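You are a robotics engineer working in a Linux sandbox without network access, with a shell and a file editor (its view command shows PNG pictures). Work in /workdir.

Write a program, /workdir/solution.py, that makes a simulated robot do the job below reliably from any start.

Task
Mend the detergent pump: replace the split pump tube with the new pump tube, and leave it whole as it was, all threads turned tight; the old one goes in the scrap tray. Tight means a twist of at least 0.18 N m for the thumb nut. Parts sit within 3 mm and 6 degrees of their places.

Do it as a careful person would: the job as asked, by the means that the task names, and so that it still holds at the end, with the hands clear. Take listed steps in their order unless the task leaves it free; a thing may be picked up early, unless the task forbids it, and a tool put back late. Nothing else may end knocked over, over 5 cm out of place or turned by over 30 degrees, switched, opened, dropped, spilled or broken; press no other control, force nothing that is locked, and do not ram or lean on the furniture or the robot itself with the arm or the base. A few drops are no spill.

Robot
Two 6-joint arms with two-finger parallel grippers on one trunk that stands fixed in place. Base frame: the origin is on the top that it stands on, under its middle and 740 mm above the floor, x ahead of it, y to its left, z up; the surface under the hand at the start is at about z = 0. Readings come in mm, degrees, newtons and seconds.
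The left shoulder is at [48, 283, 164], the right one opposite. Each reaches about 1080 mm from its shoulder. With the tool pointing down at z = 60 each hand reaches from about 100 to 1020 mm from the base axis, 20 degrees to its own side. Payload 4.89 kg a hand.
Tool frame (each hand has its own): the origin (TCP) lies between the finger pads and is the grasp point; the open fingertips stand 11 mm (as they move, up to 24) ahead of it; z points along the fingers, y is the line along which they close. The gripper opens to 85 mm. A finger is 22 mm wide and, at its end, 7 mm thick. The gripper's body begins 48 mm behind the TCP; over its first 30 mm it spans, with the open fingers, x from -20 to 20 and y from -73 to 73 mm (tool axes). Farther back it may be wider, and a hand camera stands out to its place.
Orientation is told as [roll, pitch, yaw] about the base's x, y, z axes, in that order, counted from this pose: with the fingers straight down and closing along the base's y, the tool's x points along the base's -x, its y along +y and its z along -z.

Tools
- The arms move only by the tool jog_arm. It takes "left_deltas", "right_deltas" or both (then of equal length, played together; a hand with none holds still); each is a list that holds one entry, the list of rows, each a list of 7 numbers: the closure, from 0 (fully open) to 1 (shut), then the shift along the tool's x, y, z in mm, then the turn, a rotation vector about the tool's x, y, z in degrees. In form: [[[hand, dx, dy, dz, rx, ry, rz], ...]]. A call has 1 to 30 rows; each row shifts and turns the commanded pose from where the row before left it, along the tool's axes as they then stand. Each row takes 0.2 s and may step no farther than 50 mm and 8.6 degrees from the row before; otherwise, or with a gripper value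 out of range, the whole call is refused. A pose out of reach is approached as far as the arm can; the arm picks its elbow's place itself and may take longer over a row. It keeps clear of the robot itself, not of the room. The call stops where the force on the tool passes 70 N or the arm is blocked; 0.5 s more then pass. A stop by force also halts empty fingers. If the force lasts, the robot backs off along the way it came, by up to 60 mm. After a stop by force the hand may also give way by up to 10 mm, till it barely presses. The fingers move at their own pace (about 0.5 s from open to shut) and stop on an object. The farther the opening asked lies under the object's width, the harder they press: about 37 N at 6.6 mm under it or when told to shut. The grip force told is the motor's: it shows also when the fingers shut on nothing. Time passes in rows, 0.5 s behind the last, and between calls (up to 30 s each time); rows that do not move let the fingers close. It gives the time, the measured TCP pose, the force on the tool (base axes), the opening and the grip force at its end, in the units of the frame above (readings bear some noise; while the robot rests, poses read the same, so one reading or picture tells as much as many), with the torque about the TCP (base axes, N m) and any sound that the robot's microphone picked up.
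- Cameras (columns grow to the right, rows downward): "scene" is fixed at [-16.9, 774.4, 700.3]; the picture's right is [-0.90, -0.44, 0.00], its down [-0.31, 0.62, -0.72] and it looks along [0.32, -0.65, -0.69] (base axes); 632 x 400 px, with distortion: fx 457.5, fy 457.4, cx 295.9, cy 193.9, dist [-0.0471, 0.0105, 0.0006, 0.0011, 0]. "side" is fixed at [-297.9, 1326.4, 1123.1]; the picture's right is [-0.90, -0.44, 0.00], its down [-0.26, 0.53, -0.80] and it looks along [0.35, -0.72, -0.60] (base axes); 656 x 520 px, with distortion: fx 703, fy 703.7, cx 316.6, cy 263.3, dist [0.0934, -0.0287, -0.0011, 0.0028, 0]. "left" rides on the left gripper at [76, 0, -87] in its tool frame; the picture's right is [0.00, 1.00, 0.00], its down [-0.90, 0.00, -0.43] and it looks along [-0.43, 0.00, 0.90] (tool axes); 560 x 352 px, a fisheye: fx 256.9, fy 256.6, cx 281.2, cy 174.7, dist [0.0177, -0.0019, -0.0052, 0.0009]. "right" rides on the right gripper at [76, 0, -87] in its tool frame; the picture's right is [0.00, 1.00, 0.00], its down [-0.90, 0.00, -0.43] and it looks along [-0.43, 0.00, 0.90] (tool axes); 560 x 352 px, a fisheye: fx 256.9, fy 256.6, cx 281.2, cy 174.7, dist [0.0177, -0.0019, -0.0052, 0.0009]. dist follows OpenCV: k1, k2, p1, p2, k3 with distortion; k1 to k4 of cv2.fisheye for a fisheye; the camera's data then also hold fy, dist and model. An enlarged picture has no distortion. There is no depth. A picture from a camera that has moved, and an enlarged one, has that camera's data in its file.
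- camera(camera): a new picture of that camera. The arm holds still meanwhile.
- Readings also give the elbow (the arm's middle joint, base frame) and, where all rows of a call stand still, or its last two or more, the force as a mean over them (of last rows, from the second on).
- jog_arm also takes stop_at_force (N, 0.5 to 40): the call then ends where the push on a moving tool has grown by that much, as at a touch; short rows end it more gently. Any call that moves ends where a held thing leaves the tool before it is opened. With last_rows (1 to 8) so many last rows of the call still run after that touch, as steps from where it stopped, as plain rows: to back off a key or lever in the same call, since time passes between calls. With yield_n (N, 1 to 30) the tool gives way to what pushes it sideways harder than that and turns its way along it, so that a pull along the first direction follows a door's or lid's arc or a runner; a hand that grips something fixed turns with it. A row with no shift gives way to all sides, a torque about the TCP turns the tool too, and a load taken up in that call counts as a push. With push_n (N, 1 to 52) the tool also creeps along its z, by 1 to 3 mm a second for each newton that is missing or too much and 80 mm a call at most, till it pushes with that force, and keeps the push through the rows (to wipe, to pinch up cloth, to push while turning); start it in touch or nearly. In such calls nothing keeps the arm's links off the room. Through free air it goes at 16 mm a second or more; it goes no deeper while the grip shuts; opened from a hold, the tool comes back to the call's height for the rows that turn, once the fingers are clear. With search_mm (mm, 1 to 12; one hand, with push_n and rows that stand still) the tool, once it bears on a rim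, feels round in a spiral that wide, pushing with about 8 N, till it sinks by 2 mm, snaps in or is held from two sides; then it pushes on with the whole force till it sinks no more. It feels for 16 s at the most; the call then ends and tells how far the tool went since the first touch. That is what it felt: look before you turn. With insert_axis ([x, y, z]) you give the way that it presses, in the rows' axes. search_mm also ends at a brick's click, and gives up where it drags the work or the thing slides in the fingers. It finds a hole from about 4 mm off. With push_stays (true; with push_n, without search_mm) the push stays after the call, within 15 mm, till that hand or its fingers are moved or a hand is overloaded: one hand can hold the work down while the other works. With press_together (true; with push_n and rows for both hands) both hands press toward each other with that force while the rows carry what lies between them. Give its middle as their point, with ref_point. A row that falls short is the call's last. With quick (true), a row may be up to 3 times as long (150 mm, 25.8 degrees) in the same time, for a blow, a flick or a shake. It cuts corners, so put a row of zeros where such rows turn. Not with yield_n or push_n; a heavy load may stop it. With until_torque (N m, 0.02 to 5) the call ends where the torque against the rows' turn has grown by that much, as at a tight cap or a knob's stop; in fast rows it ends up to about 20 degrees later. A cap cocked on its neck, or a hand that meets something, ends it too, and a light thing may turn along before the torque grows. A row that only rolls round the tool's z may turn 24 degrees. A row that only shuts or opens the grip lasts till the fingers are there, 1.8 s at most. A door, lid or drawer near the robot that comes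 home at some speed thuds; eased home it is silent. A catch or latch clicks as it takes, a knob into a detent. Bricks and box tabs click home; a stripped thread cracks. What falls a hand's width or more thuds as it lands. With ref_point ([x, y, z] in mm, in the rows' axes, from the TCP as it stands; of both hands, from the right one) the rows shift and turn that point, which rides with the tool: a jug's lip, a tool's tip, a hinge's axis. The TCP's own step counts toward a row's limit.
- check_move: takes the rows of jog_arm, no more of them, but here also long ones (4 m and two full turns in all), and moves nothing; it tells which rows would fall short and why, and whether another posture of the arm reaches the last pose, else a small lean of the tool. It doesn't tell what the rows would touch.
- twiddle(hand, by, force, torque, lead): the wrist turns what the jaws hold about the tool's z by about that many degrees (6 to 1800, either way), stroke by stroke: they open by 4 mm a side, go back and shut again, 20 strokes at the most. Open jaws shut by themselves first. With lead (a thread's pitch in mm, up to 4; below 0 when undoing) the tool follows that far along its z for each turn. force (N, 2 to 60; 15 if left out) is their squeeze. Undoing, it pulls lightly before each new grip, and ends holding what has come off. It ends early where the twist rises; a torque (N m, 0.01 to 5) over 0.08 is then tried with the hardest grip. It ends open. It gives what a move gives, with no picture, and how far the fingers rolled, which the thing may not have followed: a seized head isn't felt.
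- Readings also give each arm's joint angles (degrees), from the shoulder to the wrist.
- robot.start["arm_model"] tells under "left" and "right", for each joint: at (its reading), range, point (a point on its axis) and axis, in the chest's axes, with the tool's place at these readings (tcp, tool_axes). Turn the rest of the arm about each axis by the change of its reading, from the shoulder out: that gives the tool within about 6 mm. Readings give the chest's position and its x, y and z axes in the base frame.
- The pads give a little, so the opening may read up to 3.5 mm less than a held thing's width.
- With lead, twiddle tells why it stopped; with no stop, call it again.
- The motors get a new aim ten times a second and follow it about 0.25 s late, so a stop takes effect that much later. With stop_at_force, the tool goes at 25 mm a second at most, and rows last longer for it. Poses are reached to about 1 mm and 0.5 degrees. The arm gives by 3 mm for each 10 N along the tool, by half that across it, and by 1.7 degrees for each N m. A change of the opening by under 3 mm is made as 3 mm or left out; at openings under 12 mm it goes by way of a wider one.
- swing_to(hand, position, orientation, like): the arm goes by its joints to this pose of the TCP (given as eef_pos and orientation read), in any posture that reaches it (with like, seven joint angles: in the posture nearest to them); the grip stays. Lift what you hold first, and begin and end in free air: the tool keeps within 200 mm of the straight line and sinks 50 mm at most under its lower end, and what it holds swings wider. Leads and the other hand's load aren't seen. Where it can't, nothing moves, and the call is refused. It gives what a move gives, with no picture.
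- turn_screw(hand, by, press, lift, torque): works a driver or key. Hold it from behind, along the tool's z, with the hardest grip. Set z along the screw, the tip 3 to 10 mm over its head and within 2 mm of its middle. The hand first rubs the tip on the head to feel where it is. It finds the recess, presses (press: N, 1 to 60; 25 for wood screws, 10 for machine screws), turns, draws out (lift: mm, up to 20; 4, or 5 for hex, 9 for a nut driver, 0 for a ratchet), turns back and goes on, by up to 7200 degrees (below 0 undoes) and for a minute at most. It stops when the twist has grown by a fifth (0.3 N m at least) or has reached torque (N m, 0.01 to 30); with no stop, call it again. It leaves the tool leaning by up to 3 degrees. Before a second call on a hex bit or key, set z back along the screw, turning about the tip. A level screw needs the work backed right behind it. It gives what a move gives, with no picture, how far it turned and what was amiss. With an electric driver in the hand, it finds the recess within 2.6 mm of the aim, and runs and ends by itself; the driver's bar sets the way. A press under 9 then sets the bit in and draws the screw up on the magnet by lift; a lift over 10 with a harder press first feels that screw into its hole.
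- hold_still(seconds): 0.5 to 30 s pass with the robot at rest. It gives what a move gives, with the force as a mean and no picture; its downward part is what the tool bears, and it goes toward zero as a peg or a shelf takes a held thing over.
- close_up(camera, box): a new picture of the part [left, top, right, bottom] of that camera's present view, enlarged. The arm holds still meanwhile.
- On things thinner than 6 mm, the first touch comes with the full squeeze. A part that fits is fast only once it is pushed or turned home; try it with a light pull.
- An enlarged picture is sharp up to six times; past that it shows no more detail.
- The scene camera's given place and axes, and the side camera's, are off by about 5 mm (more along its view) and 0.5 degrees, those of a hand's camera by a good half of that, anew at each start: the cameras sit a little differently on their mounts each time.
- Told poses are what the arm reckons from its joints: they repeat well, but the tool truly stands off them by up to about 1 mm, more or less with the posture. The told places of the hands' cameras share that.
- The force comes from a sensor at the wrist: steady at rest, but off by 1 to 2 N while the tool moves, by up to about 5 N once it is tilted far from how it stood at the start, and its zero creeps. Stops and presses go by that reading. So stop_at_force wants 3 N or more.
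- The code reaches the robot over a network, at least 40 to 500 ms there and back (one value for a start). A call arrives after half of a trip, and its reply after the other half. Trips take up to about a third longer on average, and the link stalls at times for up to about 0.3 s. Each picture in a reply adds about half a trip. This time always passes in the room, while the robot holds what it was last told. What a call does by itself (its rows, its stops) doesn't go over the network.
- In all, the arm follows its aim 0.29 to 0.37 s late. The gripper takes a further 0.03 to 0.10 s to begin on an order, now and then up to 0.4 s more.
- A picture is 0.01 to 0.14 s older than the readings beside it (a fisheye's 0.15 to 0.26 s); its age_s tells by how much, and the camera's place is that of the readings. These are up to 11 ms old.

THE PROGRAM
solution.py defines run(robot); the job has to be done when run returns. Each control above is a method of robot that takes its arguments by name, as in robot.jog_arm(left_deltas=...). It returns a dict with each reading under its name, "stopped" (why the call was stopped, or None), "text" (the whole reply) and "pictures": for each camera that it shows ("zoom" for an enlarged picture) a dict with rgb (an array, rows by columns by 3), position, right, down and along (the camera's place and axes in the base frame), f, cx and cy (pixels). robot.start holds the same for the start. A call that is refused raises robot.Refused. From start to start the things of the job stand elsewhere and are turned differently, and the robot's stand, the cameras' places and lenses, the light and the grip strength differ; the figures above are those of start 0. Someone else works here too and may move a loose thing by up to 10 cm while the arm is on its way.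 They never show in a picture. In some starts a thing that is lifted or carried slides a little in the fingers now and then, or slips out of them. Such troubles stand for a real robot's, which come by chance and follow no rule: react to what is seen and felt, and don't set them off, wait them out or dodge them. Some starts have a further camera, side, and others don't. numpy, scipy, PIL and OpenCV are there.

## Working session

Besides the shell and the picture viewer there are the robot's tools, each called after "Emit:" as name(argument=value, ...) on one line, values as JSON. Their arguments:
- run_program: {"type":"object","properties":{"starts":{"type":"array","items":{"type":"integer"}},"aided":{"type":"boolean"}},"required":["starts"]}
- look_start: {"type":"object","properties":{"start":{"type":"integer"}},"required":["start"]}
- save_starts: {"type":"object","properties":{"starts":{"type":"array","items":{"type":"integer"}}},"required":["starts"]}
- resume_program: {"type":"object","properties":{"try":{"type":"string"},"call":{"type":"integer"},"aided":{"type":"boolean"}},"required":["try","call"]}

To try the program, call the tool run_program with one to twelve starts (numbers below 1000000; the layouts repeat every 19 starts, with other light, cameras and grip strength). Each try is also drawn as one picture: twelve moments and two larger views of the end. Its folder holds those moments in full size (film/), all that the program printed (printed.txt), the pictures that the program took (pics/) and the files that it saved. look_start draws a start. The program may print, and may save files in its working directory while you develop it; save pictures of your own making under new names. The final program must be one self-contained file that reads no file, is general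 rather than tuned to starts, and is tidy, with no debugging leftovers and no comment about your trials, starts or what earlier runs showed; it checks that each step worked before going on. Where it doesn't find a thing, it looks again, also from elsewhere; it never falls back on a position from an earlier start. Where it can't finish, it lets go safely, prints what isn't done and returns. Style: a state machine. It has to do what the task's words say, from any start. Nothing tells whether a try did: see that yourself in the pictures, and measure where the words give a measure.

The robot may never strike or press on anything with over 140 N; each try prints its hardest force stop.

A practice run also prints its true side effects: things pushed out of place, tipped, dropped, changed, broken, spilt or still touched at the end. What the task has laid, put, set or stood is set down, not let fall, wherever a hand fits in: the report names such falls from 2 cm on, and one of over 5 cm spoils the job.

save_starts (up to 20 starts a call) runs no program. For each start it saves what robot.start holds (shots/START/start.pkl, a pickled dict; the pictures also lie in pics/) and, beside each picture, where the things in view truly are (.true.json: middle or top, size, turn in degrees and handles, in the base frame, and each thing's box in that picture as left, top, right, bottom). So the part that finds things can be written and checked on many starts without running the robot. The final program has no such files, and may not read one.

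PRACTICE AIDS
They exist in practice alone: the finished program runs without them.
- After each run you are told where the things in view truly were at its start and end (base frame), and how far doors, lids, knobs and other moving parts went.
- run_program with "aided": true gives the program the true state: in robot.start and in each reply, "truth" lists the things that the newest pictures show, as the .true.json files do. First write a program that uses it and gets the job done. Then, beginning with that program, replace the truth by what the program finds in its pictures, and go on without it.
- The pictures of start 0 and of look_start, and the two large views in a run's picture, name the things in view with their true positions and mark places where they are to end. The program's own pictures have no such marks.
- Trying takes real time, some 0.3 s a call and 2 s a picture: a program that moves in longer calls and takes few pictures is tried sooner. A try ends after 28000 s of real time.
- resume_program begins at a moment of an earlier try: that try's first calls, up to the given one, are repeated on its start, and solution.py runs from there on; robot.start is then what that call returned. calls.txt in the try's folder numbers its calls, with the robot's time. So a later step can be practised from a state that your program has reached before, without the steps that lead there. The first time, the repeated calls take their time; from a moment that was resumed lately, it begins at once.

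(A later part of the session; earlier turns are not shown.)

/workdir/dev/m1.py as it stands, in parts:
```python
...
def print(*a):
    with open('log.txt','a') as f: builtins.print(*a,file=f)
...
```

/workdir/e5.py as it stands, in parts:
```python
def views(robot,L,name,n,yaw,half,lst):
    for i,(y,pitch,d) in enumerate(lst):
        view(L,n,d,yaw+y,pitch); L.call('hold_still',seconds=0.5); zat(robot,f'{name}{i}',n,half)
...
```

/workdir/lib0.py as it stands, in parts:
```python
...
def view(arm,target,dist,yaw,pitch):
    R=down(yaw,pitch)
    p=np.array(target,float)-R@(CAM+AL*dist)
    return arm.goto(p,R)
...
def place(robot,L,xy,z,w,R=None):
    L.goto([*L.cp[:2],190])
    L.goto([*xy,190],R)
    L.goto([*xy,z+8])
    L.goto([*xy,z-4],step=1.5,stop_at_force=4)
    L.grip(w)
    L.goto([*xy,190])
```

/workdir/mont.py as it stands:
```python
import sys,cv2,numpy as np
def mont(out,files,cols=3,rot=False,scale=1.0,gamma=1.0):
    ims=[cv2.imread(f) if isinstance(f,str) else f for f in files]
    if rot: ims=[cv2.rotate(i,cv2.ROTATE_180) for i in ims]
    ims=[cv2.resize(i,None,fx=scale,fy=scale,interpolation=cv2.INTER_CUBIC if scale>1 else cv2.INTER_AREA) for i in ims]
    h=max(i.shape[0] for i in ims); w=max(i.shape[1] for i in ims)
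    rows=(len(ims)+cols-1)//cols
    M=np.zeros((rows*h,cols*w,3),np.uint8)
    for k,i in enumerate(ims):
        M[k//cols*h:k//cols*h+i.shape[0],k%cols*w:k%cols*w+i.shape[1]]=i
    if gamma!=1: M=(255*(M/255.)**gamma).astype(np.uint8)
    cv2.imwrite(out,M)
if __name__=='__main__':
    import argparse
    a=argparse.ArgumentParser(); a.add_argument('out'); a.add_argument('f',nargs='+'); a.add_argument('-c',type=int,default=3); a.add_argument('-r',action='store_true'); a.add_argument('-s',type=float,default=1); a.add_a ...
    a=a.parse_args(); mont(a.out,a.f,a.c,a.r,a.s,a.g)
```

```bash
cd /workdir && sed -n '/^def run/,$p' runs/008_start0/solution.py; ls runs/008_start0/pics; grep -v '^t ' runs/008_start0/log.txt | head -40 | cut -c1-220
```

```text
def run(robot):
    st={'last':robot.start}
    L=Arm(robot,'left',st); R=Arm(robot,'right',st)
    park_right(robot,R)
    T0=R.T
    R.move(frame(T0[:3,3]+[0,0,100],turn([0,-45,0])@T0[:3,:3])); R.snap('up'); R.move(T0)
    p=L.T[:3,3]
    L.move(tool([p[0]-30,p[1],max(p[2],340)]))
    L.move(tool([400,330,150]))
    def chk(Ts):
        rows=[];A=L.T
        for T in Ts:
            rows+=rows_to(A,T,0,step=200,ang=30); A=T
        r=robot.check_move(left_deltas=[rows]); return r
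    print(chk([tool([400,330,50])])); print(chk([tool([200,400,50])]))
    for z in (35,130):
        for ang in (-80,-60,-40,-20,0,20):
            for r in (280,260,240,220,200,180):
                T=tool([60+r*math.cos(math.radians(ang)),420+r*math.sin(math.radians(ang)),z],ang+90)
                t=chk([T])['text']
                if 'short' in t: print(z,ang,r,np.round(posture(T)),t[:200]); break
    for i,(x,y,yaw) in enumerate(TUBES):
        P=level(x,y,0,yaw)@level(0,-33,35)
        rad=unit(P[:2,3]-BASE[:2]); print('layout',i,'r',np.linalg.norm(P[:2,3]-BASE[:2]))
        a=min((yaw+k*90 for k in range(4)),key=lambda a:abs(wrap(a-math.degrees(math.atan2(rad[1],rad[0])))))
        for tilt in (0,20,30,40):
            for flip in (0,1):
                T=tool(P[:3,3],a+180*flip,-tilt if flip else tilt)@frame((0,0,-15))
                t=chk([frame((*(rad*60),80))@T,frame((0,0,40))@T,T])['text']
                print('  ',tilt,flip,round(wrap(a)),np.round(posture(T)),t[:130].replace('\n','|'))
    for k,(goal) in enumerate([(400,200,100),(330,-130,150),(250,200,100)]):
        G=tool(goal,20*k)
        L.move(frame((0,0,200-L.T[2,3]))@L.T)
        L.move(frame((0,0,200-goal[2]))@G)
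        L.move(frame((0,0,20))@G,settle=2); L.move(frame((0,0,4))@G,step=4,settle=0)
        for j in range(3): L.move(frame((0,0,4))@G,settle=1)
        L.move(frame((0,0,-6))@G,step=1,stop_at_force=5)
        for d in ([.3,0,0],[.3,0,0],[-.3,0,0],[-.3,0,0],[0,.3,0],[0,.3,0],[0,-.3,0],[0,-.3,0]): L.by(d,settle=1)
    L.by([0,0,100]); L.grip(0)
    P=level(334,22,0,-40)
    L.move(P@tool([0,-95,200],90)); L.move(P@tool([0,-85,50],90)); L.call('hold_still',seconds=.5)
    for j in range(6): L.move(P@tool([0,-78+2*j,50],90),step=1)
    L.move(P@tool([0,-95,50],90))
000_left.json
000_left.png
000_right.json
000_right.png
000_scene.json
000_scene.png
000_side.json
000_side.png
004_right.json
004_right.png
{'stopped': None, 'text': 'every row is in reach', 'every row is in reach': '', 'truth': [{'name': 'pump body', 'centre': [334.0, 22.0, 53.0], 'size': [134.0, 130.0, 105.0], 'yaw': -40.0, 'tilt': 0, 'foot_top_z': [0.0, 1
{'stopped': None, 'text': "left hand would fall short: row 2 (row 2: the arm would meet the robot's body; short by 82.0 mm and 0.0 degrees; no clear posture reaches the last pose from here; it does with the tool turned b
35 -80 240 [ 99. 113.  56.] left hand would fall short: row 2 (row 2: the arm would meet the robot's body; short by 23.0 mm and 1.0 degrees; no clear posture reaches the last pose from here; it does with the tool turned 
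35 -60 240 [ 99. 113.  56.] left hand would fall short: row 2 (row 2: the arm would meet the robot's body; short by 6.0 mm and 1.0 degrees; no clear posture reaches the last pose from here; it does with the tool turned b
35 -40 220 [ 74. 113.  52.] left hand would fall short: row 2 (row 2: the arm would meet the robot's body; short by 22.0 mm and 5.0 degrees; no clear posture reaches the last pose from here; it does with the tool turned 
35 -20 220 [ 74. 113.  52.] left hand would fall short: row 3 (row 3: the arm would meet the robot's body; short by 17.0 mm and 7.0 degrees; no clear posture reaches the last pose from here; it does with the tool turned 
35 0 220 [ 74. 113.  52.] left hand would fall short: row 4 (row 4: the arm would meet the robot's body; short by 19.0 mm and 9.0 degrees; no clear posture reaches the last pose from here; it does with the tool turned by
35 20 240 [ 99. 113.  56.] left hand would fall short: row 4 (row 4: the arm would meet the robot's body; short by 4.0 mm and 2.0 degrees; no clear posture reaches the last pose from here; it does with the tool turned by
130 -80 180 [ 20. 208.  42.] left hand would fall short: row 2 (row 2: the arm would meet the robot's body; short by 112.0 mm and 4.0 degrees; no clear posture reaches the last pose from here; it does with the tool turne
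130 -60 180 [ 20. 208.  42.] left hand would fall short: row 2 (row 2: the arm would meet the robot's body; short by 38.0 mm and 4.0 degrees; no clear posture reaches the last pose from here; it does with the tool turned
130 -40 180 [ 20. 208.  42.] left hand would fall short: row 2 (row 2: the arm would meet the robot's body; short by 10.0 mm and 2.0 degrees; no clear posture reaches the last pose from here; it does with the tool turned
130 -20 180 [ 20. 208.  42.] left hand would fall short: row 3 (row 3: the arm would meet the robot's body; short by 8.0 mm and 3.0 degrees; no clear posture reaches the last pose from here; it does with the tool turned 
130 0 180 [ 20. 208.  42.] left hand would fall short: row 4 (row 4: the arm would meet the robot's body; short by 10.0 mm and 5.0 degrees; no clear posture reaches the last pose from here; it does with the tool turned b
130 20 180 [ 20. 208.  42.] left hand would fall short: row 4 (row 4: the arm would meet the robot's body; short by 16.0 mm and 8.0 degrees; no clear posture reaches the last pose from here; it does with the tool turned 
layout 0 r 254.38295372649318
   0 0 -31 [116. 128. -64.] every row is in reach
   0 1 -31 [116. 128. 116.] every row is in reach
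   20 0 -31 [206. 136. -46.] every row is in reach
   20 1 -31 [206. 136. 134.] every row is in reach
   30 0 -31 [252. 132. -39.] every row is in reach
   30 1 -31 [252. 132. 141.] every row is in reach
   40 0 -31 [297. 122. -32.] every row is in reach
   40 1 -31 [297. 122. 148.] every row is in reach
layout 1 r 297.72716182045593
   0 0 14 [166. 128.  -2.] every row is in reach
   0 1 14 [166. 128. 178.] left hand would fall short: row 18, 19 (row 18: joint 6 at its end (1 is at the shoulder); short by 1.0 mm and 3.0 degrees; anothe
   20 0 14 [261. 147.  -1.] every row is in reach
   20 1 14 [261. 147. 179.] left hand would fall short: row 19, 20 (row 19: joint 6 at its end (1 is at the shoulder); short by 1.0 mm and 4.0 degrees; anothe
   30 0 14 [309. 144.  -1.] every row is in reach
   30 1 14 [309. 144. 179.] left hand would fall short: row 19, 20 (row 19: joint 6 at its end (1 is at the shoulder); short by 1.0 mm and 4.0 degrees; no cle
   40 0 14 [356. 132.  -1.] every row is in reach
   40 1 14 [356. 132. 179.] left hand would fall short: row 19, 20 (row 19: joint 6 at its end (1 is at the shoulder); short by 1.0 mm and 4.0 degrees; no cle
layout 2 r 259.60524937239717
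   0 0 -5 [122. 128. -22.] every row is in reach
   0 1 -5 [122. 128. 158.] every row is in reach
   20 0 -5 [225. 146. -15.] every row is in reach
   20 1 -5 [225. 146. 165.] every row is in reach
   30 0 -5 [276. 142. -13.] every row is in reach
   30 1 -5 [276. 142. 167.] every row is in reach
   40 0 -5 [324. 131. -10.] every row is in reach
```

View /workdir/start0/pics/000_scene.png

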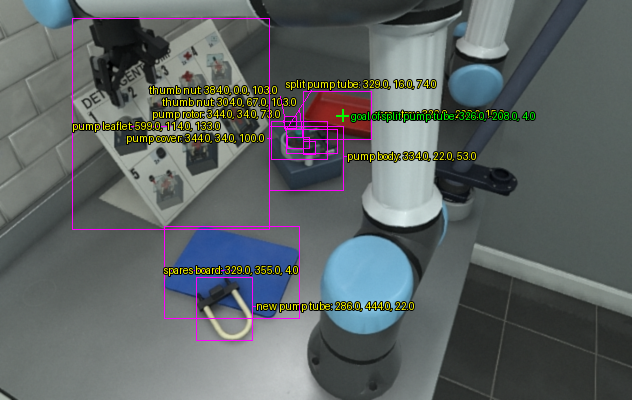

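```bash
cd /workdir && cat > pk.py <<'E'
import sys,pickle,cv2,numpy as np
from mont import mont
def load(f): return pickle.load(open(f,'rb'))
if __name__=='__main__':
    import argparse
    a=argparse.ArgumentParser(); a.add_argument('out'); a.add_argument('f',nargs='+'); a.add_argument('-c',type=int,default=3); a.add_argument('-s',type=float,default=1); a.add_argument('-g',type=float,default=1)
    a=a.parse_args(); mont(a.out,[np.ascontiguousarray(load(f)['rgb'][:,:,::-1]) for f in a.f],a.c,False,a.s,a.g)
E
R=runs/007_start1; python3 pk.py v/a.png $R/sv0.pkl $R/sv1.pkl $R/sv2.pkl $R/pf.pkl $R/tf.pkl runs/007_start12/sv1.pkl -c 3; R=runs/006_start7; python3 pk.py v/b.png $R/rot0.pkl $R/rotheldz.pkl $R/tube0.pkl $R/tubeheld.pkl $R/body2.pkl runs/007_start1/pz1.pkl -c 3; ls $R
```

```text
body0.pkl
body0.png
body1.pkl
body1.png
body2.pkl
body2.png
body3.pkl
body3.png
body4.pkl
body4.png
calls.txt
film
film.png
pics
printed.txt
rot0.pkl
rot0.png
rot1.pkl
rot1.png
rotheld.pkl
rotheld.png
rotheldz.pkl
rotheldz.png
rott0.pkl
rott0.png
rott1.pkl
rott1.png
rott2.pkl
rott2.png
solution.py
tube0.pkl
tube0.png
tube1.pkl
tube1.png
tube2.pkl
tube2.png
tubeheld.pkl
tubeheld.png
tubeheld0.pkl
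tubeheld0.png
```

View /workdir/v/a.png

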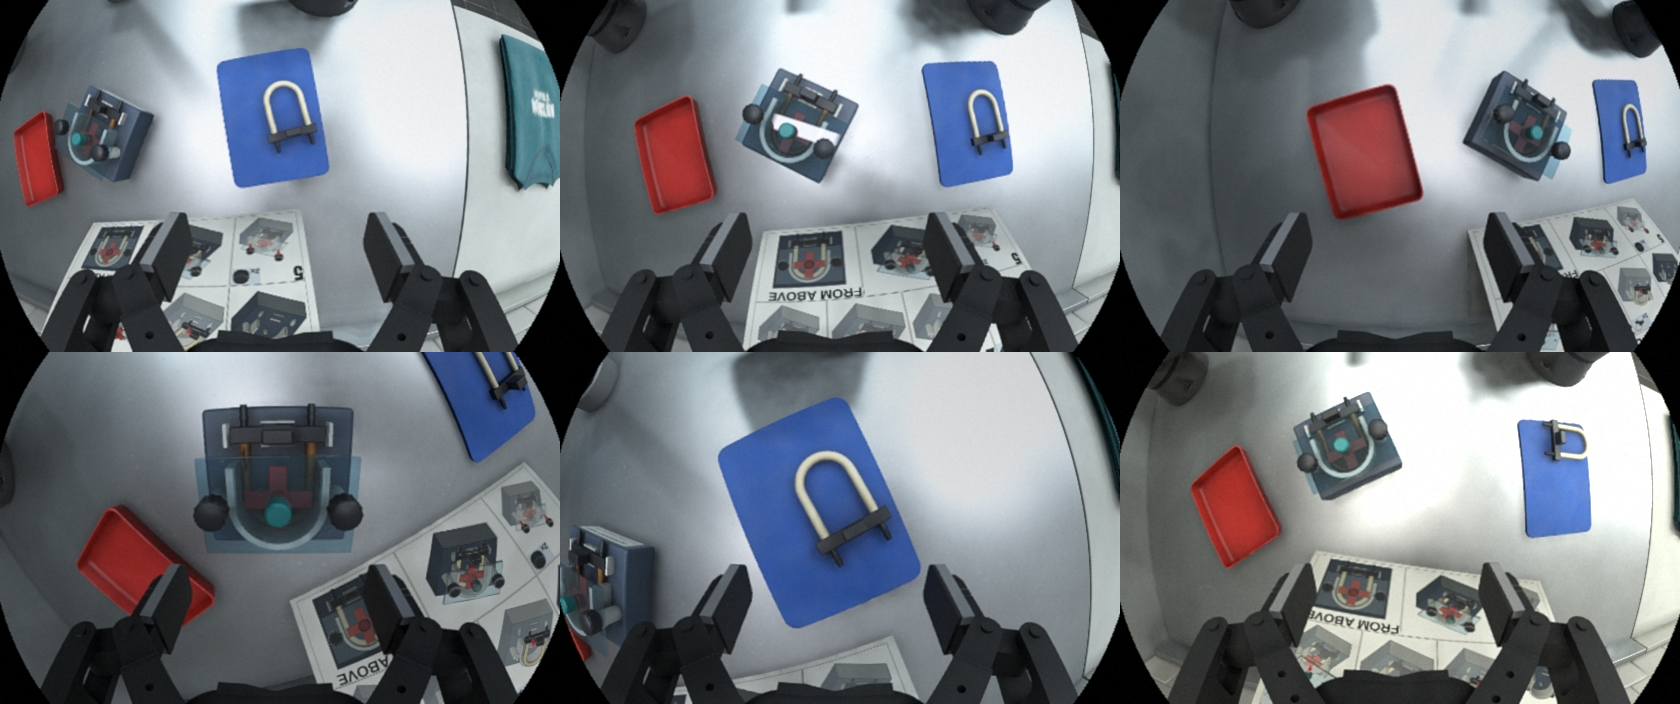

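View /workdir/v/b.png

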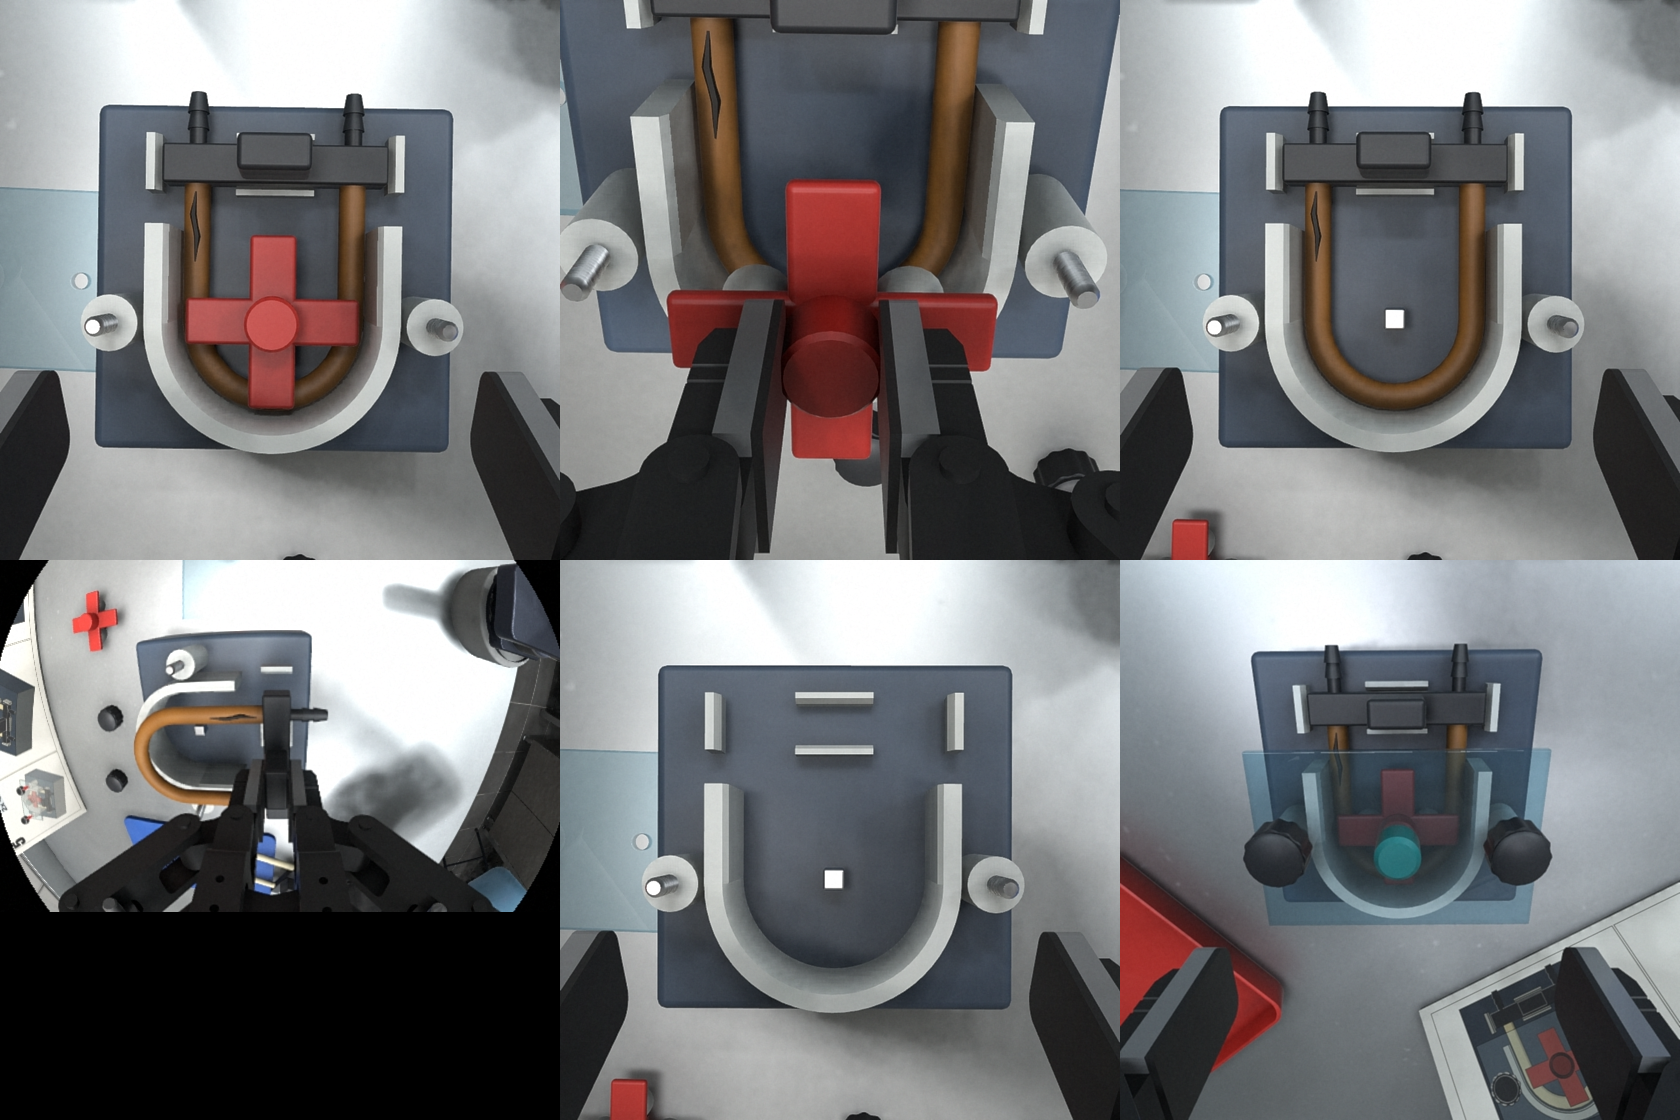

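```bash
cd /workdir && python3 - <<'E'
import pickle,numpy as np
for f in ['runs/007_start1/pz1.pkl','runs/007_start1/sv1.pkl']:
    p=pickle.load(open(f,'rb'))
    print({k:(v if k not in('rgb','truth') else None) for k,v in p.items()})
print(p['truth'])
import glob,json,math
from scipy.spatial.transform import Rotation as R
def d2box(p,t):
    q=R.from_euler('z',-t['yaw'],degrees=True).apply([p[0]-t['centre'][0],p[1]-t['centre'][1],0])[:2]
    return np.linalg.norm(np.maximum(np.abs(q)-np.array(t['size'][:2])/2,0))
for s in range(19):
    T={}
    for f in glob.glob(f'shots/{s}/pics/*.true.json'):
        j=json.load(open(f)); j=j['things'] if isinstance(j,dict) else j
        for t in j: T[t['name']]=t
    L=T['pump leaflet']
    print(s,[ (n[:5],T[n]['centre'][:2],T[n]['yaw'],round(d2box(T[n]['centre'],L))) for n in ('pump rotor','scrap tray','new pump tube') if n in T],L['centre'][:2],L['yaw'],[n for n in T if not n.startswith(('pump','thumb','new','split','scrap','spares'))])
E
```

```text
{'position': array([285.3,  61.1, 286.3]), 'right': array([ 0.4547,  0.8906, -0.0029]), 'down': array([ 0.8039, -0.409 ,  0.4318]), 'along': array([ 0.3833, -0.1987, -0.902 ]), 'f': 448.9, 'cx': 283.0, 'cy': 317.4, 'age_s': 0.2, 'rgb': None, 'tool': array([[-8.91005167e-01,  4.53993162e-01, -2.96330937e-05,
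         3.53600000e+02],
       [ 4.53989808e-01,  8.90998330e-01, -3.90255085e-03,
         2.64000000e+01],
       [-1.74532837e-03, -3.49064610e-03, -9.99992385e-01,
         1.99500000e+02],
       [ 0.00000000e+00,  0.00000000e+00,  0.00000000e+00,
         1.00000000e+00]]), 'w': 85.1, 'truth': None}
{'position': array([377.8,  89.8, 428.1]), 'right': array([-8.0e-04,  1.0e+00,  2.8e-03]), 'down': array([9.957e-01, 6.000e-04, 9.260e-02]), 'along': array([ 0.0926,  0.0029, -0.9957]), 'f': 256.9, 'cx': 281.2, 'cy': 174.7, 'fy': 256.6, 'dist': array([ 0.0177, -0.0019, -0.0052,  0.0009]), 'model': 'fisheye', 'age_s': 0.195, 'rgb': None, 'tool': array([[-9.38491593e-01, -1.14266788e-03, -3.45300193e-01,
         4.19900000e+02],
       [-1.63797849e-03,  9.99998006e-01,  1.14266788e-03,
         9.04000000e+01],
       [ 3.45298199e-01,  1.63797849e-03, -9.38491593e-01,
         3.19900000e+02],
       [ 0.00000000e+00,  0.00000000e+00,  0.00000000e+00,
         1.00000000e+00]]), 'w': 85.1, 'truth': None}
[{'name': 'pump body', 'centre': [340.0, 33.0, 53.0], 'size': [134.0, 130.0, 105.0], 'yaw': -117.0, 'tilt': 0, 'foot_top_z': [0.0, 105.0]}, {'name': 'new pump tube', 'centre': [320.0, 354.0, 24.0], 'size': [80.0, 116.0, 35.0], 'yaw': 104.0, 'tilt': 1, 'foot_top_z': [6.0, 42.0]}, {'name': 'pump rotor', 'centre': [354.0, 26.0, 73.0], 'size': [60.0, 60.0, 29.0], 'yaw': -117.0, 'tilt': 0, 'foot_top_z': [58.0, 87.0]}, {'name': 'pump cover', 'centre': [354.0, 26.0, 100.0], 'size': [128.0, 84.0, 22.0], 'yaw': -117.0, 'tilt': 0, 'foot_top_z': [89.0, 111.0]}, {'name': 'thumb nut', 'centre': [377.0, 72.0, 103.0], 'size': [27.0, 26.0, 18.0], 'yaw': -117.0, 'tilt': 0, 'foot_top_z': [94.0, 112.0]}, {'name': 'thumb nut', 'centre': [330.0, -21.0, 103.0], 'size': [27.0, 26.0, 18.0],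 'yaw': -117.0, 'tilt': 0, 'foot_top_z': [94.0, 112.0]}, {'name': 'split pump tube', 'centre': [333.0, 37.0, 74.0], 'size': [80.0, 116.0, 35.0], 'yaw': -117.0, 'tilt': 1, 'foot_top_z': [56.0, 92.0]}, {'name': 'scrap', 'top': [384.0, -215.0, 4.0], 'size': [138.0, 178.0], 'yaw': -75.0}, {'name': 'pump leaflet', 'centre': [593.0, 177.0, 133.0], 'size': [420.0, 193.0, 265.0], 'yaw': -84.0, 'tilt': 0, 'foot_top_z': [0.0, 265.0]}, {'name': 'spares board', 'centre': [322.0, 329.0, 4.0], 'size': [160.0, 220.0, 8.0], 'yaw': -81.0, 'tilt': 0, 'foot_top_z': [0.0, 8.0]}, {'name': 'scrap tray', 'centre': [384.0, -215.0, 15.0], 'size': [150.0, 190.0, 30.0], 'yaw': -75.0, 'tilt': 0, 'foot_top_z': [0.0, 30.0]}]
0 [('pump ', [344.0, 34.0], -40.0, 156), ('scrap', [326.0, -208.0], -83.0, 205), ('new p', [286.0, 444.0], 59.0, 253)] [599.0, 114.0] -92.0 []
1 [('pump ', [354.0, 26.0], -117.0, 157), ('scrap', [384.0, -215.0], -75.0, 219), ('new p', [320.0, 354.0], 104.0, 157)] [593.0, 177.0] -84.0 []
2 [('pump ', [343.0, 61.0], -96.0, 136), ('scrap', [343.0, -217.0], -97.0, 160), ('new p', [315.0, 391.0], -5.0, 194)] [575.0, 73.0] -89.0 []
3 [('pump ', [245.0, 136.0], -139.0, 237), ('scrap', [322.0, -148.0], -112.0, 150), ('new p', [324.0, 357.0], 142.0, 210)] [574.0, 9.0] -92.0 []
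4 [('pump ', [372.0, -100.0], -123.0, 111), ('scrap', [315.0, -281.0], -93.0, 164), ('new p', [281.0, 304.0], -162.0, 253)] [583.0, -42.0] -93.0 []
5 [('pump ', [334.0, -9.0], -96.0, 158), ('scrap', [339.0, -188.0], -85.0, 175), ('new p', [270.0, 354.0], 176.0, 230)] [585.0, 34.0] -83.0 []
6 [('pump ', [344.0, 112.0], -100.0, 87), ('scrap', [299.0, -241.0], -80.0, 159), ('new p', [211.0, 372.0], -132.0, 244)] [527.0, 61.0] -91.0 []
7 [('pump ', [276.0, 111.0], -90.0, 236), ('scrap', [334.0, -213.0], -116.0, 192), ('new p', [230.0, 361.0], -119.0, 293)] [608.0, 70.0] -90.0 []
8 [('pump ', [370.0, 34.0], -113.0, 124), ('scrap', [320.0, -231.0], -94.0, 191), ('new p', [288.0, 363.0], -97.0, 226)] [590.0, 59.0] -90.0 []
9 [('pump ', [276.0, 143.0], -97.0, 227), ('scrap', [324.0, -144.0], -81.0, 230), ('new p', [239.0, 437.0], -42.0, 252)] [597.0, 204.0] -87.0 []
10 [('pump ', [271.0, -36.0], -62.0, 249), ('scrap', [316.0, -272.0], -61.0, 236), ('new p', [284.0, 341.0], 65.0, 239)] [613.0, 48.0] -87.0 []
11 [('pump ', [373.0, -4.0], -113.0, 112), ('scrap', [319.0, -229.0], -118.0, 193), ('new p', [276.0, 406.0], -112.0, 268)] [581.0, 14.0] -83.0 []
12 [('pump ', [304.0, 15.0], -67.0, 167), ('scrap', [382.0, -222.0], -61.0, 185), ('new p', [258.0, 414.0], 1.0, 275)] [590.0, 137.0] -99.0 []
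13 [('pump ', [327.0, 3.0], -111.0, 163), ('scrap', [318.0, -188.0], -80.0, 215), ('new p', [265.0, 389.0], -45.0, 239)] [592.0, 150.0] -92.0 []
14 [('pump ', [261.0, -20.0], -122.0, 228), ('scrap', [398.0, -242.0], -120.0, 190), ('new p', [291.0, 364.0], 6.0, 212)] [591.0, 132.0] -92.0 []
15 [('pump ', [321.0, 86.0], -113.0, 189), ('scrap', [323.0, -205.0], -65.0, 151), ('new p', [241.0, 419.0], -36.0, 346)] [599.0, 17.0] -99.0 []
16 [('pump ', [341.0, 67.0], -103.0, 171), ('scrap', [341.0, -237.0], -98.0, 193), ('new p', [295.0, 368.0], -173.0, 240)] [609.0, 71.0] -92.0 []
17 [('pump ', [308.0, 135.0], -107.0, 190), ('scrap', [339.0, -195.0], -68.0, 191), ('new p', [329.0, 449.0], -155.0, 215)] [597.0, 102.0] -87.0 []
18 [('pump ', [313.0, -4.0], -104.0, 143), ('scrap', [354.0, -198.0], -96.0, 167), ('new p', [209.0, 411.0], -17.0, 221)] [538.0, 146.0] -84.0 []
```

```bash
cd /workdir && R=runs/006_start7; python3 pk.py v/b.png $R/rott0.pkl $R/rott1.pkl $R/body4.pkl runs/005_start7/cov0.pkl runs/004_start7/z3.pkl runs/007_start0/tz.pkl -c 3 -g 0.8
```

```text
(no output)
```

View /workdir/v/b.png

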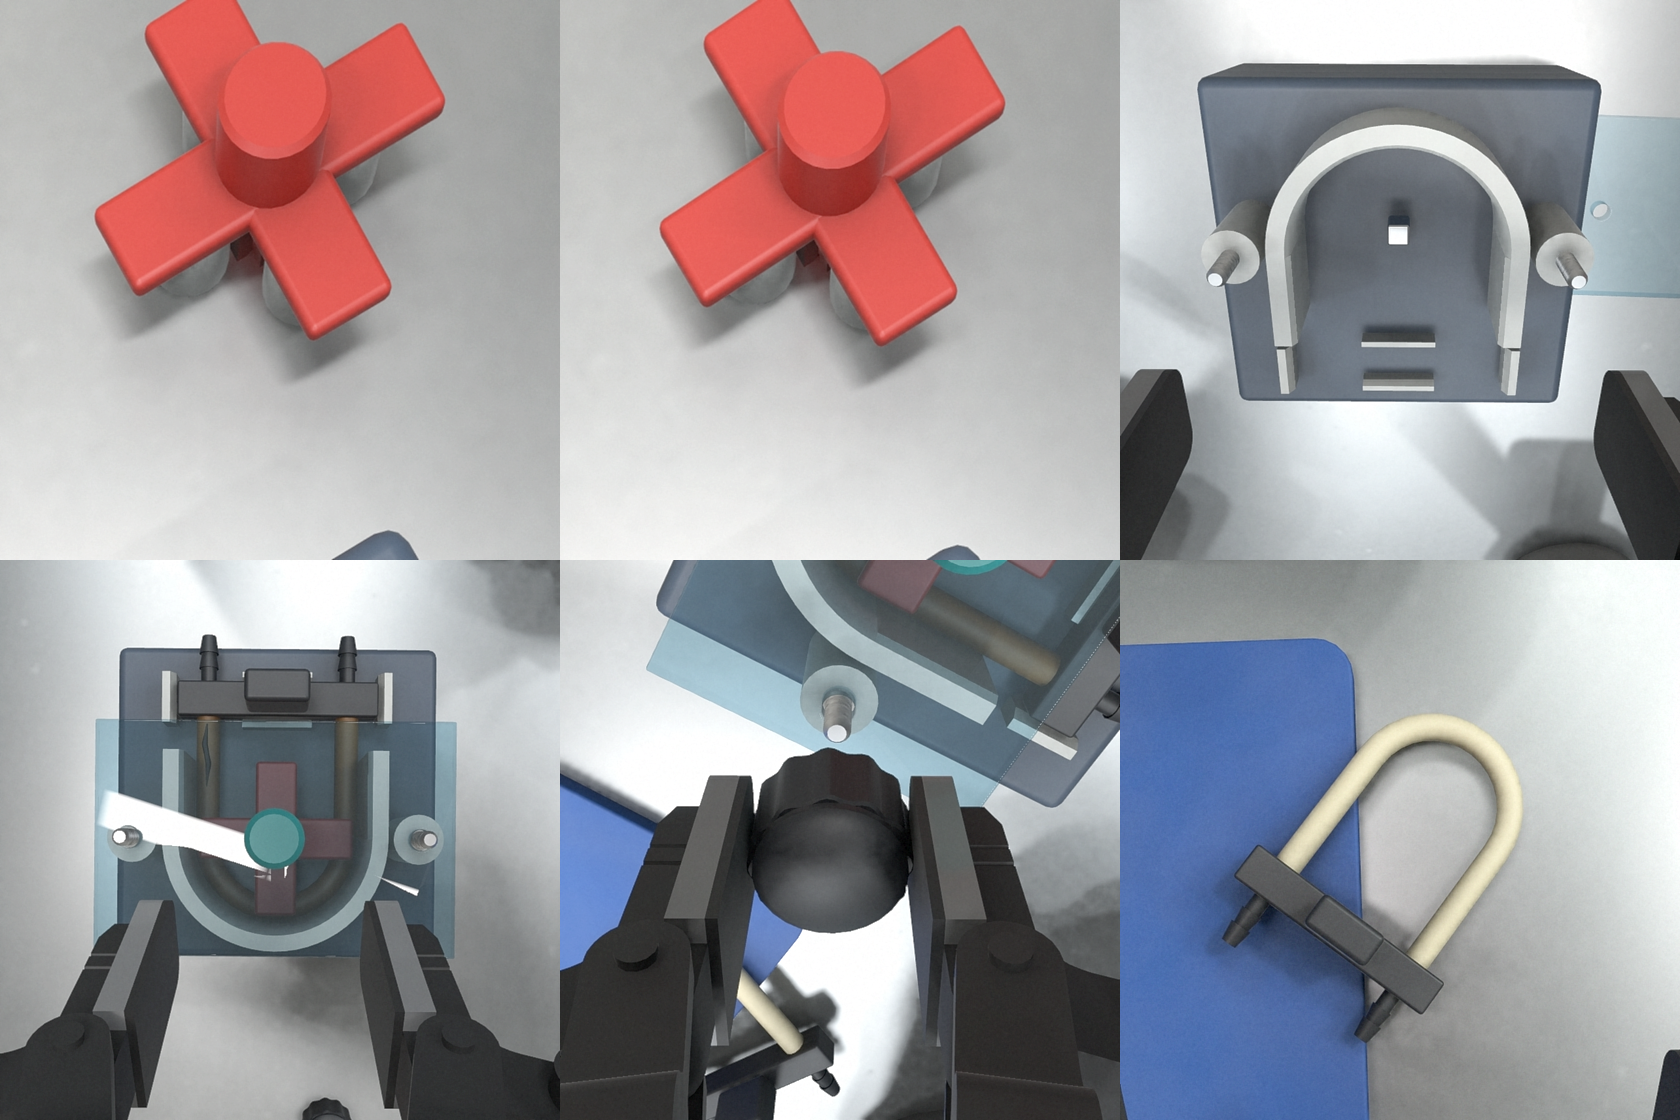

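```bash
mkdir -p /workdir/src && cd /workdir && cat > src/a_geom.py <<'E'
import math

import cv2
import numpy as np
from scipy.ndimage import gaussian_filter1d
from scipy.spatial.transform import Rotation


# ------------------------------------------------------------------ geometry

UP = np.array([0.0, 0.0, 1.0])
HERE = np.eye(4)
inv = np.linalg.inv


def turn(vector):
    return Rotation.from_rotvec(vector, degrees=True).as_matrix()


def turn_vector(rotation):
    return Rotation.from_matrix(rotation).as_rotvec(degrees=True)


def frame(origin, rotation):
    pose = np.eye(4)
    pose[:3, :3], pose[:3, 3] = rotation, origin
    return pose


def at(x=0.0, y=0.0, z=0.0, yaw=0.0, pitch=0.0):
    return frame((x, y, z), turn(UP * yaw) @ turn((0, pitch, 0)))


def apply(pose, points):
    return points @ pose[:3, :3].T + pose[:3, 3]


def unit(vectors):
    return vectors / np.maximum(np.linalg.norm(vectors, axis=-1, keepdims=True), 1e-9)


def wrap(angle, period=360):
    return (angle + period / 2) % period - period / 2


def lean_of(pose):
    """The turn about a level axis that takes the vertical to the pose's z."""
    axis = np.cross(UP, pose[:3, 2])
    return unit(axis) * math.degrees(math.atan2(np.linalg.norm(axis), pose[2, 2]))


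def tilt_of(pose):
    return np.linalg.norm(lean_of(pose))


def yaw_of(pose):
    upright = turn(-lean_of(pose)) @ pose[:3, :3]
    return math.degrees(math.atan2(upright[1, 0], upright[0, 0]))


def apart(first, second):
    """Level distance between two poses."""
    return np.linalg.norm(first[:2, 3] - second[:2, 3])


E
cat > src/b_models.py <<'E'
# -------------------------------------------------------------------- shapes

# Weights on log RGB; each rises by 1 or more from the background into such a surface.
WHITE = np.array([2.0, 2.0, 2.0])
DARK = -WHITE
RED = np.array([5.0, -2.5, -2.5])
TEAL = np.array([-7.0, 7.0, 0.0])
GLASS = np.array([-16.0, 8.0, 8.0])
RUBBER = np.array([7.0, 5.0, -12.0])


def box(x, y, width, depth, corner=0.0):
    """Signed distance to a rounded rectangle."""
    def distance(px, py):
        dx, dy = abs(px - x) - width / 2 + corner, abs(py - y) - depth / 2 + corner
        return np.hypot(np.maximum(dx, 0), np.maximum(dy, 0)) + np.minimum(np.maximum(dx, dy), 0) - corner
    return distance


def disc(x, y, radius):
    return box(x, y, 2 * radius, 2 * radius, radius)


def horseshoe(radius, width, legs):
    """Signed distance to a half ring about the origin whose legs run toward -y."""
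    return lambda px, py: np.maximum(abs(np.hypot(px, np.maximum(py, 0)) - radius) - width / 2, -legs - py)


class Prism:
    """An upright solid over a plan. Without a colour it only hides what lies behind it."""

    def __init__(self, plan, foot, top, colour=None, fillet=0.0, spacing=2.0):
        self.plan, self.foot, self.top, self.colour, self.fillet = plan, foot, top, colour, fillet
        if colour is not None:
            x, y = np.mgrid[-110.3:110:spacing, -110.3:110:spacing].reshape(2, -1)
            depth = -plan(x, y)
            x, y, depth = (values[(depth > 0) & (depth <= spacing)] for values in (x, y, depth))
            slope = [plan(x + 0.01, y) + depth, plan(x, y + 0.01) + depth, 0 * x]
            self.normals = unit(np.column_stack(slope))
            self.points = np.column_stack([x, y, 0 * x]) + self.normals * (depth - fillet)[:, None]

    def outline(self, eye):
        """Points of the silhouette seen from eye, and its outward normals there."""
        facing = np.sum((eye - self.points) * self.normals, axis=1) > self.fillet
        points = self.points + np.outer(np.where(facing, self.foot + self.fillet, self.top - self.fillet), UP)
        normals = unit(np.cross(np.cross(UP, self.normals), eye - points - self.fillet * self.normals))
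        return points + self.fillet * normals, normals

    def hides(self, points, eye):
        rise = (np.linspace(self.foot + self.fillet, self.top - self.fillet, 5)[:, None] - points[:, 2])
        share = rise / (eye[2] - points[:, 2])
        x, y = (points[:, i] + share * (eye[i] - points[:, i]) for i in (0, 1))
        return np.any((share > 0.005) & (self.plan(x, y) < 0), axis=0)


def tube_shape():
    return [Prism(horseshoe(28, 9.6, 50), 1, 10.6, RUBBER, 4.8),
            Prism(box(0, -57, 80, 14, 1), 0, 16, DARK, 0.5),
            Prism(box(0, -57, 24, 12, 2), 16, 35, DARK, 1.5)]


def finger_shape(opening):
    tip = -np.interp(opening, (26, 40, 85), (24, 22.7, 11))
    return [prism for side in (-1, 1) for prism in (
        Prism(box(0, side * (opening / 2 + 4), 25, 10), tip - 1, tip + 40),
        Prism(box(0, side * (opening / 2 + 14), 30, 18), tip + 6, tip + 45),
        Prism(box(0, side * (opening / 4 + 38), 42, 60), 24, 60))]


PUMP_SHAPE = [Prism(box(0, -15, 134, 130, 3), 0, 56, DARK, 2, spacing=4),
              Prism(horseshoe(38.3, 6, 32), 56, 89, WHITE),
              *(Prism(disc(x, 0, 9), 56, 89, WHITE) for x in (-52, 52)),
              *(Prism(box(x, -57, 5, 20), 56, 70, WHITE) for x in (-43.5, 43.5)),
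              *(Prism(box(0, y, 28, 3.5), 56, 70, WHITE) for y in (-47, -67))]
ROTOR_SHAPE = [Prism(box(0, 0, 60, 16, 1.5), 12, 16, RED, 1, spacing=1.5),
               Prism(box(0, 0, 16, 60, 1.5), 12, 16, RED, 1, spacing=1.5),
               Prism(disc(0, 0, 9), 16, 29, RED, 1, spacing=1.5)]
COVER_SHAPE = [Prism(box(0, 0, 128, 84), 0, 5, GLASS, spacing=3),
               Prism(disc(0, 0, 10), 5, 22, TEAL, 1, spacing=1)]
NUT_SHAPE = [Prism(disc(0, 0, 13), 0, 13, DARK, 0.5, spacing=1),
             Prism(disc(0, 0, 12.5), 8, 18, DARK, 5, spacing=1)]
TRAY_SHAPE = [Prism(box(0, 0, 150, 190, 14), 20, 30, RED, spacing=5)]


E
cat > src/c_vision.py <<'E'
# -------------------------------------------------------------------- vision

class View:
    """A picture from the hand camera. mount is the shared correction to the camera's told place."""

    def __init__(self, picture, hand, opening, mount):
        self.picture, self.mount = picture, mount
        self.fingers = (finger_shape(opening), hand)
        self.told = frame(picture["position"], np.column_stack([picture[k] for k in ("right", "down", "along")]))
        self.light = np.log(cv2.GaussianBlur(np.float32(picture["rgb"]), (0, 0), 0.8) + 25)

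    @property
    def camera(self):
        return self.told @ self.mount

    def pixels(self, points):
        x, y, z = np.moveaxis(apply(inv(self.camera), points), -1, 0)
        lens, scale = self.picture, 1 / np.maximum(z, 1)
        if lens.get("model") == "fisheye":
            radius = np.hypot(x, y) + 1e-9
            angle = np.arctan2(radius, z)
            scale = np.where(angle < 1.05, angle * np.polyval([*lens["dist"][::-1], 1], angle ** 2), 9) / radius
        return lens["cx"] + lens["f"] * x * scale, lens["cy"] + lens.get("fy", lens["f"]) * y * scale

    def sample(self, points):
        """Log RGB at a two-dimensional array of points; NaN outside the picture."""
        u, v = (np.float32(np.clip(values, -9, 9999)) for values in self.pixels(points))
        return cv2.remap(self.light, u, v, cv2.INTER_LINEAR, borderValue=(np.nan,) * 3)

    def hidden(self, points, solids):
        hidden = np.zeros(len(points), bool)
        for shape, pose in [self.fingers, *solids]:
            local, eye = apply(inv(pose), points), apply(inv(pose), self.camera[:3, 3])
            for prism in shape:
                if prism.colour is not GLASS:
                    hidden |= prism.hides(local, eye)
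        return hidden

    def outline(self, shape, pose, others=()):
        """The shape's silhouette as far as it shows here: points, outward normals and colours."""
        eye = apply(inv(pose), self.camera[:3, 3])
        prisms = [prism for prism in shape if prism.colour is not None]
        points, normals = (np.vstack(column) for column in zip(*(prism.outline(eye) for prism in prisms)))
        colours = np.vstack([np.tile(prism.colour, (len(prism.points), 1)) for prism in prisms])
        points, normals = apply(pose, points), normals @ pose[:3, :3].T
        shown = np.isfinite(self.sample(points[None])[0, :, 0])
        shown &= ~self.hidden(points + normals, [(shape, pose), *others])
        return points[shown], normals[shown], colours[shown]

    def edges(self, points, normals, colours, reach):
        """How far along each normal, within reach, the colour ends, and by what contrast."""
        steps = np.linspace(-1.5, 1.5, 61) * reach
        profiles = np.einsum("ijk,ik->ij", self.sample(points[:, None] + normals[:, None] * steps[:, None]), colours)
        falls = np.nan_to_num(-gaussian_filter1d(profiles, 3, order=1, mode="nearest")) * 12
        best = np.argmax(falls * np.exp(-0.5 * (steps / reach) ** 2), axis=1).clip(2, 58)
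        rows, around = np.arange(len(points))[:, None], best[:, None] + np.arange(-2, 3)
        best += np.argmax(falls[rows, around], axis=1) - 2
        return steps[best], falls[rows[:, 0], best]


def equations(view, shape, pose, others, reach):
    """Edge offsets with their weights, and how small motions of the thing and of the camera change them."""
    points, normals, colours = view.outline(shape, pose, others)
    if not len(points):
        return np.zeros((0, 12)), np.zeros(0), np.zeros(0)
    offsets, contrast = view.edges(points, normals, colours, reach)

    def motion(about):
        lever = np.radians(np.cross(points - about[:3, 3], normals))
        return np.hstack([normals @ about[:3, :3], lever @ about[:3, :3]])
    return np.hstack([motion(pose), -motion(view.camera)]), offsets, np.clip(2 * contrast - 1, 0, 1)


def nudge(pose, motion):
    return pose @ frame(motion[:3], turn(motion[3:]))


def fit(shape, pose, views, freedom, others=(), mount_freedom=(1e-6,) * 6, reaches=(6, 6, 4, 3, 2, 1.5, 1.5)):
    """Pulls the shape's silhouette onto the pictures' edges.

    freedom is the expected error of the pose along and about its own axes; with mount_freedom
    the camera's mount is refined too. Gives the pose and the share of the silhouette that matches.
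    """
    stiffness, moved = 1 / np.r_[freedom, mount_freedom] ** 2, np.zeros(12)
    for reach in reaches:
        parts = [equations(view, shape, pose, others, reach) for view in views]
        slopes, offsets, trust = (np.concatenate(column) for column in zip(*parts))
        if len(offsets) < 12:
            return pose, 0.0
        step = np.zeros(12)
        for tolerance in reach * np.array([1, 0.5, 0.3, 0.3]):
            weights = trust / (1 + ((offsets - slopes @ step) / tolerance) ** 2) ** 2 / (0.4 * reach) ** 2
            step = np.linalg.solve((slopes.T * weights) @ slopes + np.diag(stiffness),
                                   slopes.T @ (weights * offsets) - stiffness * moved)
        moved += step
        pose = nudge(pose, step[:6])
        views[0].mount[:] = nudge(views[0].mount, step[6:])
    return pose, float(np.mean(trust * (abs(offsets - slopes @ step) < 0.5 * reach)))


E
cat > dv.py <<'E'
import pickle,glob,numpy as np,cv2,re,os,time
src=''.join(open(f).read() for f in sorted(glob.glob('/workdir/src/[a-y]_*.py')))
exec(compile(src,'src','exec'))
from mont import mont
np.set_printoptions(precision=2,suppress=True,linewidth=170)
FL=np.diag([-1.,1,-1,1])
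def load(f,mount=None):
    p=pickle.load(open(f,'rb'))
    if 'hand' in p: H=p['hand']
    elif 'tool' in p: H=p['tool']@FL
    else:
        C=frame(p['position'],np.column_stack([p[k] for k in ('right','down','along')]))
        H=C@inv(frame((76,0,-87),np.array([[0,1,0],[-.902,0,-.431],[-.431,0,.902]]).T))@FL
    return View(p,H,p.get('w',85),np.eye(4) if mount is None else mount)
def tp(truth,name,k=0):
    t=[x for x in truth if x['name']==name][k]
    dy={'pump body':15,'new pump tube':23.5,'split pump tube':23.5}.get(name,0)
    return at(*t['centre'],t['yaw'])@at(0,dy,-t['size'][2]/2)
def sp(P): return np.r_[P[:3,3],yaw_of(P),lean_of(P)[:2]]
def draw(view,items,s=2,reach=1.5,crop=True,gamma=.75):
    im=cv2.resize(np.ascontiguousarray(view.picture['rgb'][:,:,::-1]),None,fx=s,fy=s,interpolation=cv2.INTER_CUBIC)
    im=(255*(im/255.)**gamma).astype(np.uint8); A=[]
    for i,(shape,pose) in enumerate(items):
        if all(p.colour is None for p in shape): continue
        P,N,C=view.outline(shape,pose,items[:i]+items[i+1:])
        if not len(P): continue
        d,c=view.edges(P,N,C,reach)
        u,v=view.pixels(P); u2,v2=view.pixels(P+N*d[:,None]*3)
        f=lambda a,b:(int(((a+.5)*s-.5)*16),int(((b+.5)*s-.5)*16))
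        for k in range(len(P)):
            col=(0,0,255) if c[k]<.75 else (0,255,0) if abs(d[k])<.5*reach else (0,200,255)
            cv2.circle(im,f(u[k],v[k]),20,col,-1,cv2.LINE_AA,4)
            if c[k]>=.75: cv2.line(im,f(u[k],v[k]),f(u2[k],v2[k]),(255,0,255),1,cv2.LINE_AA,4)
        if i==0: A=np.c_[u,v]*s
    if crop and len(A):
        a=np.maximum(A.min(0)-25,0).astype(int); b=(A.max(0)+25).astype(int); im=im[a[1]:b[1],a[0]:b[0]]
    return im
E
cat > t1.py <<'E'
from dv import *
TUBE=tube_shape()
ims=[]
for s in (0,1,2,4,5,9,10,12,18):
    m=np.eye(4); R=f'runs/007_start{s}/'
    vs=[load(R+f'pz{i}.pkl',m) for i in range(3)]
    T=tp(load(R+'pf.pkl').picture['truth'],'pump body'); T[2,3]=0
    oth=[(NUT_SHAPE,T@at(52,0,94)),(NUT_SHAPE,T@at(-52,0,94)),(TUBE,T@at(z=56)),(COVER_SHAPE,T@at(z=89))]
    t=time.time()
    P,q=fit(PUMP_SHAPE,T,vs,(9,9,.01,.01,.01,9),oth,(3,3,3,.3,.3,.3))
    print(s,sp(inv(T)@P),round(q,2),m[:3,3],turn_vector(m[:3,:3]),round(time.time()-t,2),[sp(inv(P)@fit(PUMP_SHAPE,P,[v],(9,9,.01,.01,.01,9),oth)[0])[[0,1,3]] for v in vs])
    if s==1: ims=[draw(v,[(PUMP_SHAPE,P)]+[(a,P@inv(T)@b) for a,b in oth],2.3) for v in vs[:2]]
mont('v/a.png',ims,2)
E
python3 t1.py
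```

```text
0 [ 0.85  0.36  0.   -0.37  0.    0.  ] 0.67 [ 2.28 -0.52  6.83] [ 0.05  0.08 -0.01] 0.1 [array([-0.03,  0.  , -0.02]), array([ 0.04,  0.09, -0.  ]), array([-0.01, -0.08,  0.02])]
1 [0.88 0.83 0.   0.4  0.   0.  ] 0.7 [1.58 1.11 3.05] [-0.04  0.16  0.07] 0.1 [array([ 0.02, -0.01, -0.01]), array([-0.02, -0.01, -0.01]), array([0.01, 0.03, 0.03])]
2 [ 0.1   0.18 -0.   -0.17  0.    0.  ] 0.69 [-0.13  1.59 -0.56] [0.23 0.07 0.09] 0.12 [array([ 0.11, -0.03, -0.02]), array([-0.13, -0.21,  0.01]), array([0.03, 0.23, 0.06])]
4 [-0.02 -0.61 -0.    0.11  0.    0.  ] 0.73 [ 1.33  0.22 -0.17] [-0.04  0.18  0.06] 0.11 [array([0.01, 0.  , 0.  ]), array([-0.  , -0.02, -0.02]), array([-0.  ,  0.03,  0.02])]
5 [-0.09 -0.36 -0.   -0.13  0.    0.  ] 0.68 [ 1.94  1.02 -2.41] [ 0.12 -0.22 -0.12] 0.11 [array([0.01, 0.02, 0.02]), array([ 0.05, -0.06, -0.04]), array([-0.04,  0.03,  0.01])]
9 [0.35 0.17 0.   0.75 0.   0.  ] 0.68 [-0.18  3.7   2.04] [0.1  0.24 0.12] 0.1 [array([-0.03, -0.02,  0.02]), array([-0.  ,  0.09, -0.01]), array([ 0.04, -0.07, -0.  ])]
10 [ 0.68  0.8   0.   -0.22  0.    0.  ] 0.7 [-1.84 -1.95  0.93] [-0.02 -0.24 -0.12] 0.09 [array([ 0.09, -0.  , -0.03]), array([-0.08, -0.23, -0.01]), array([-0.03,  0.12,  0.03])]
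12 [-0.65 -2.13 -0.    0.47  0.    0.  ] 0.75 [ 1.78  1.3  -5.17] [0.04 0.28 0.13] 0.08 [array([0.05, 0.06, 0.03]), array([ 0.04, -0.15, -0.02]), array([-0.1 ,  0.11, -0.04])]
18 [-0.51 -0.16 -0.    0.25  0.   -0.  ] 0.74 [-0.08  2.01  1.28] [0.28 0.05 0.02] 0.11 [array([-0.  ,  0.05,  0.  ]), array([ 0.09, -0.04, -0.02]), array([-0.08, -0.01, -0.01])]
```

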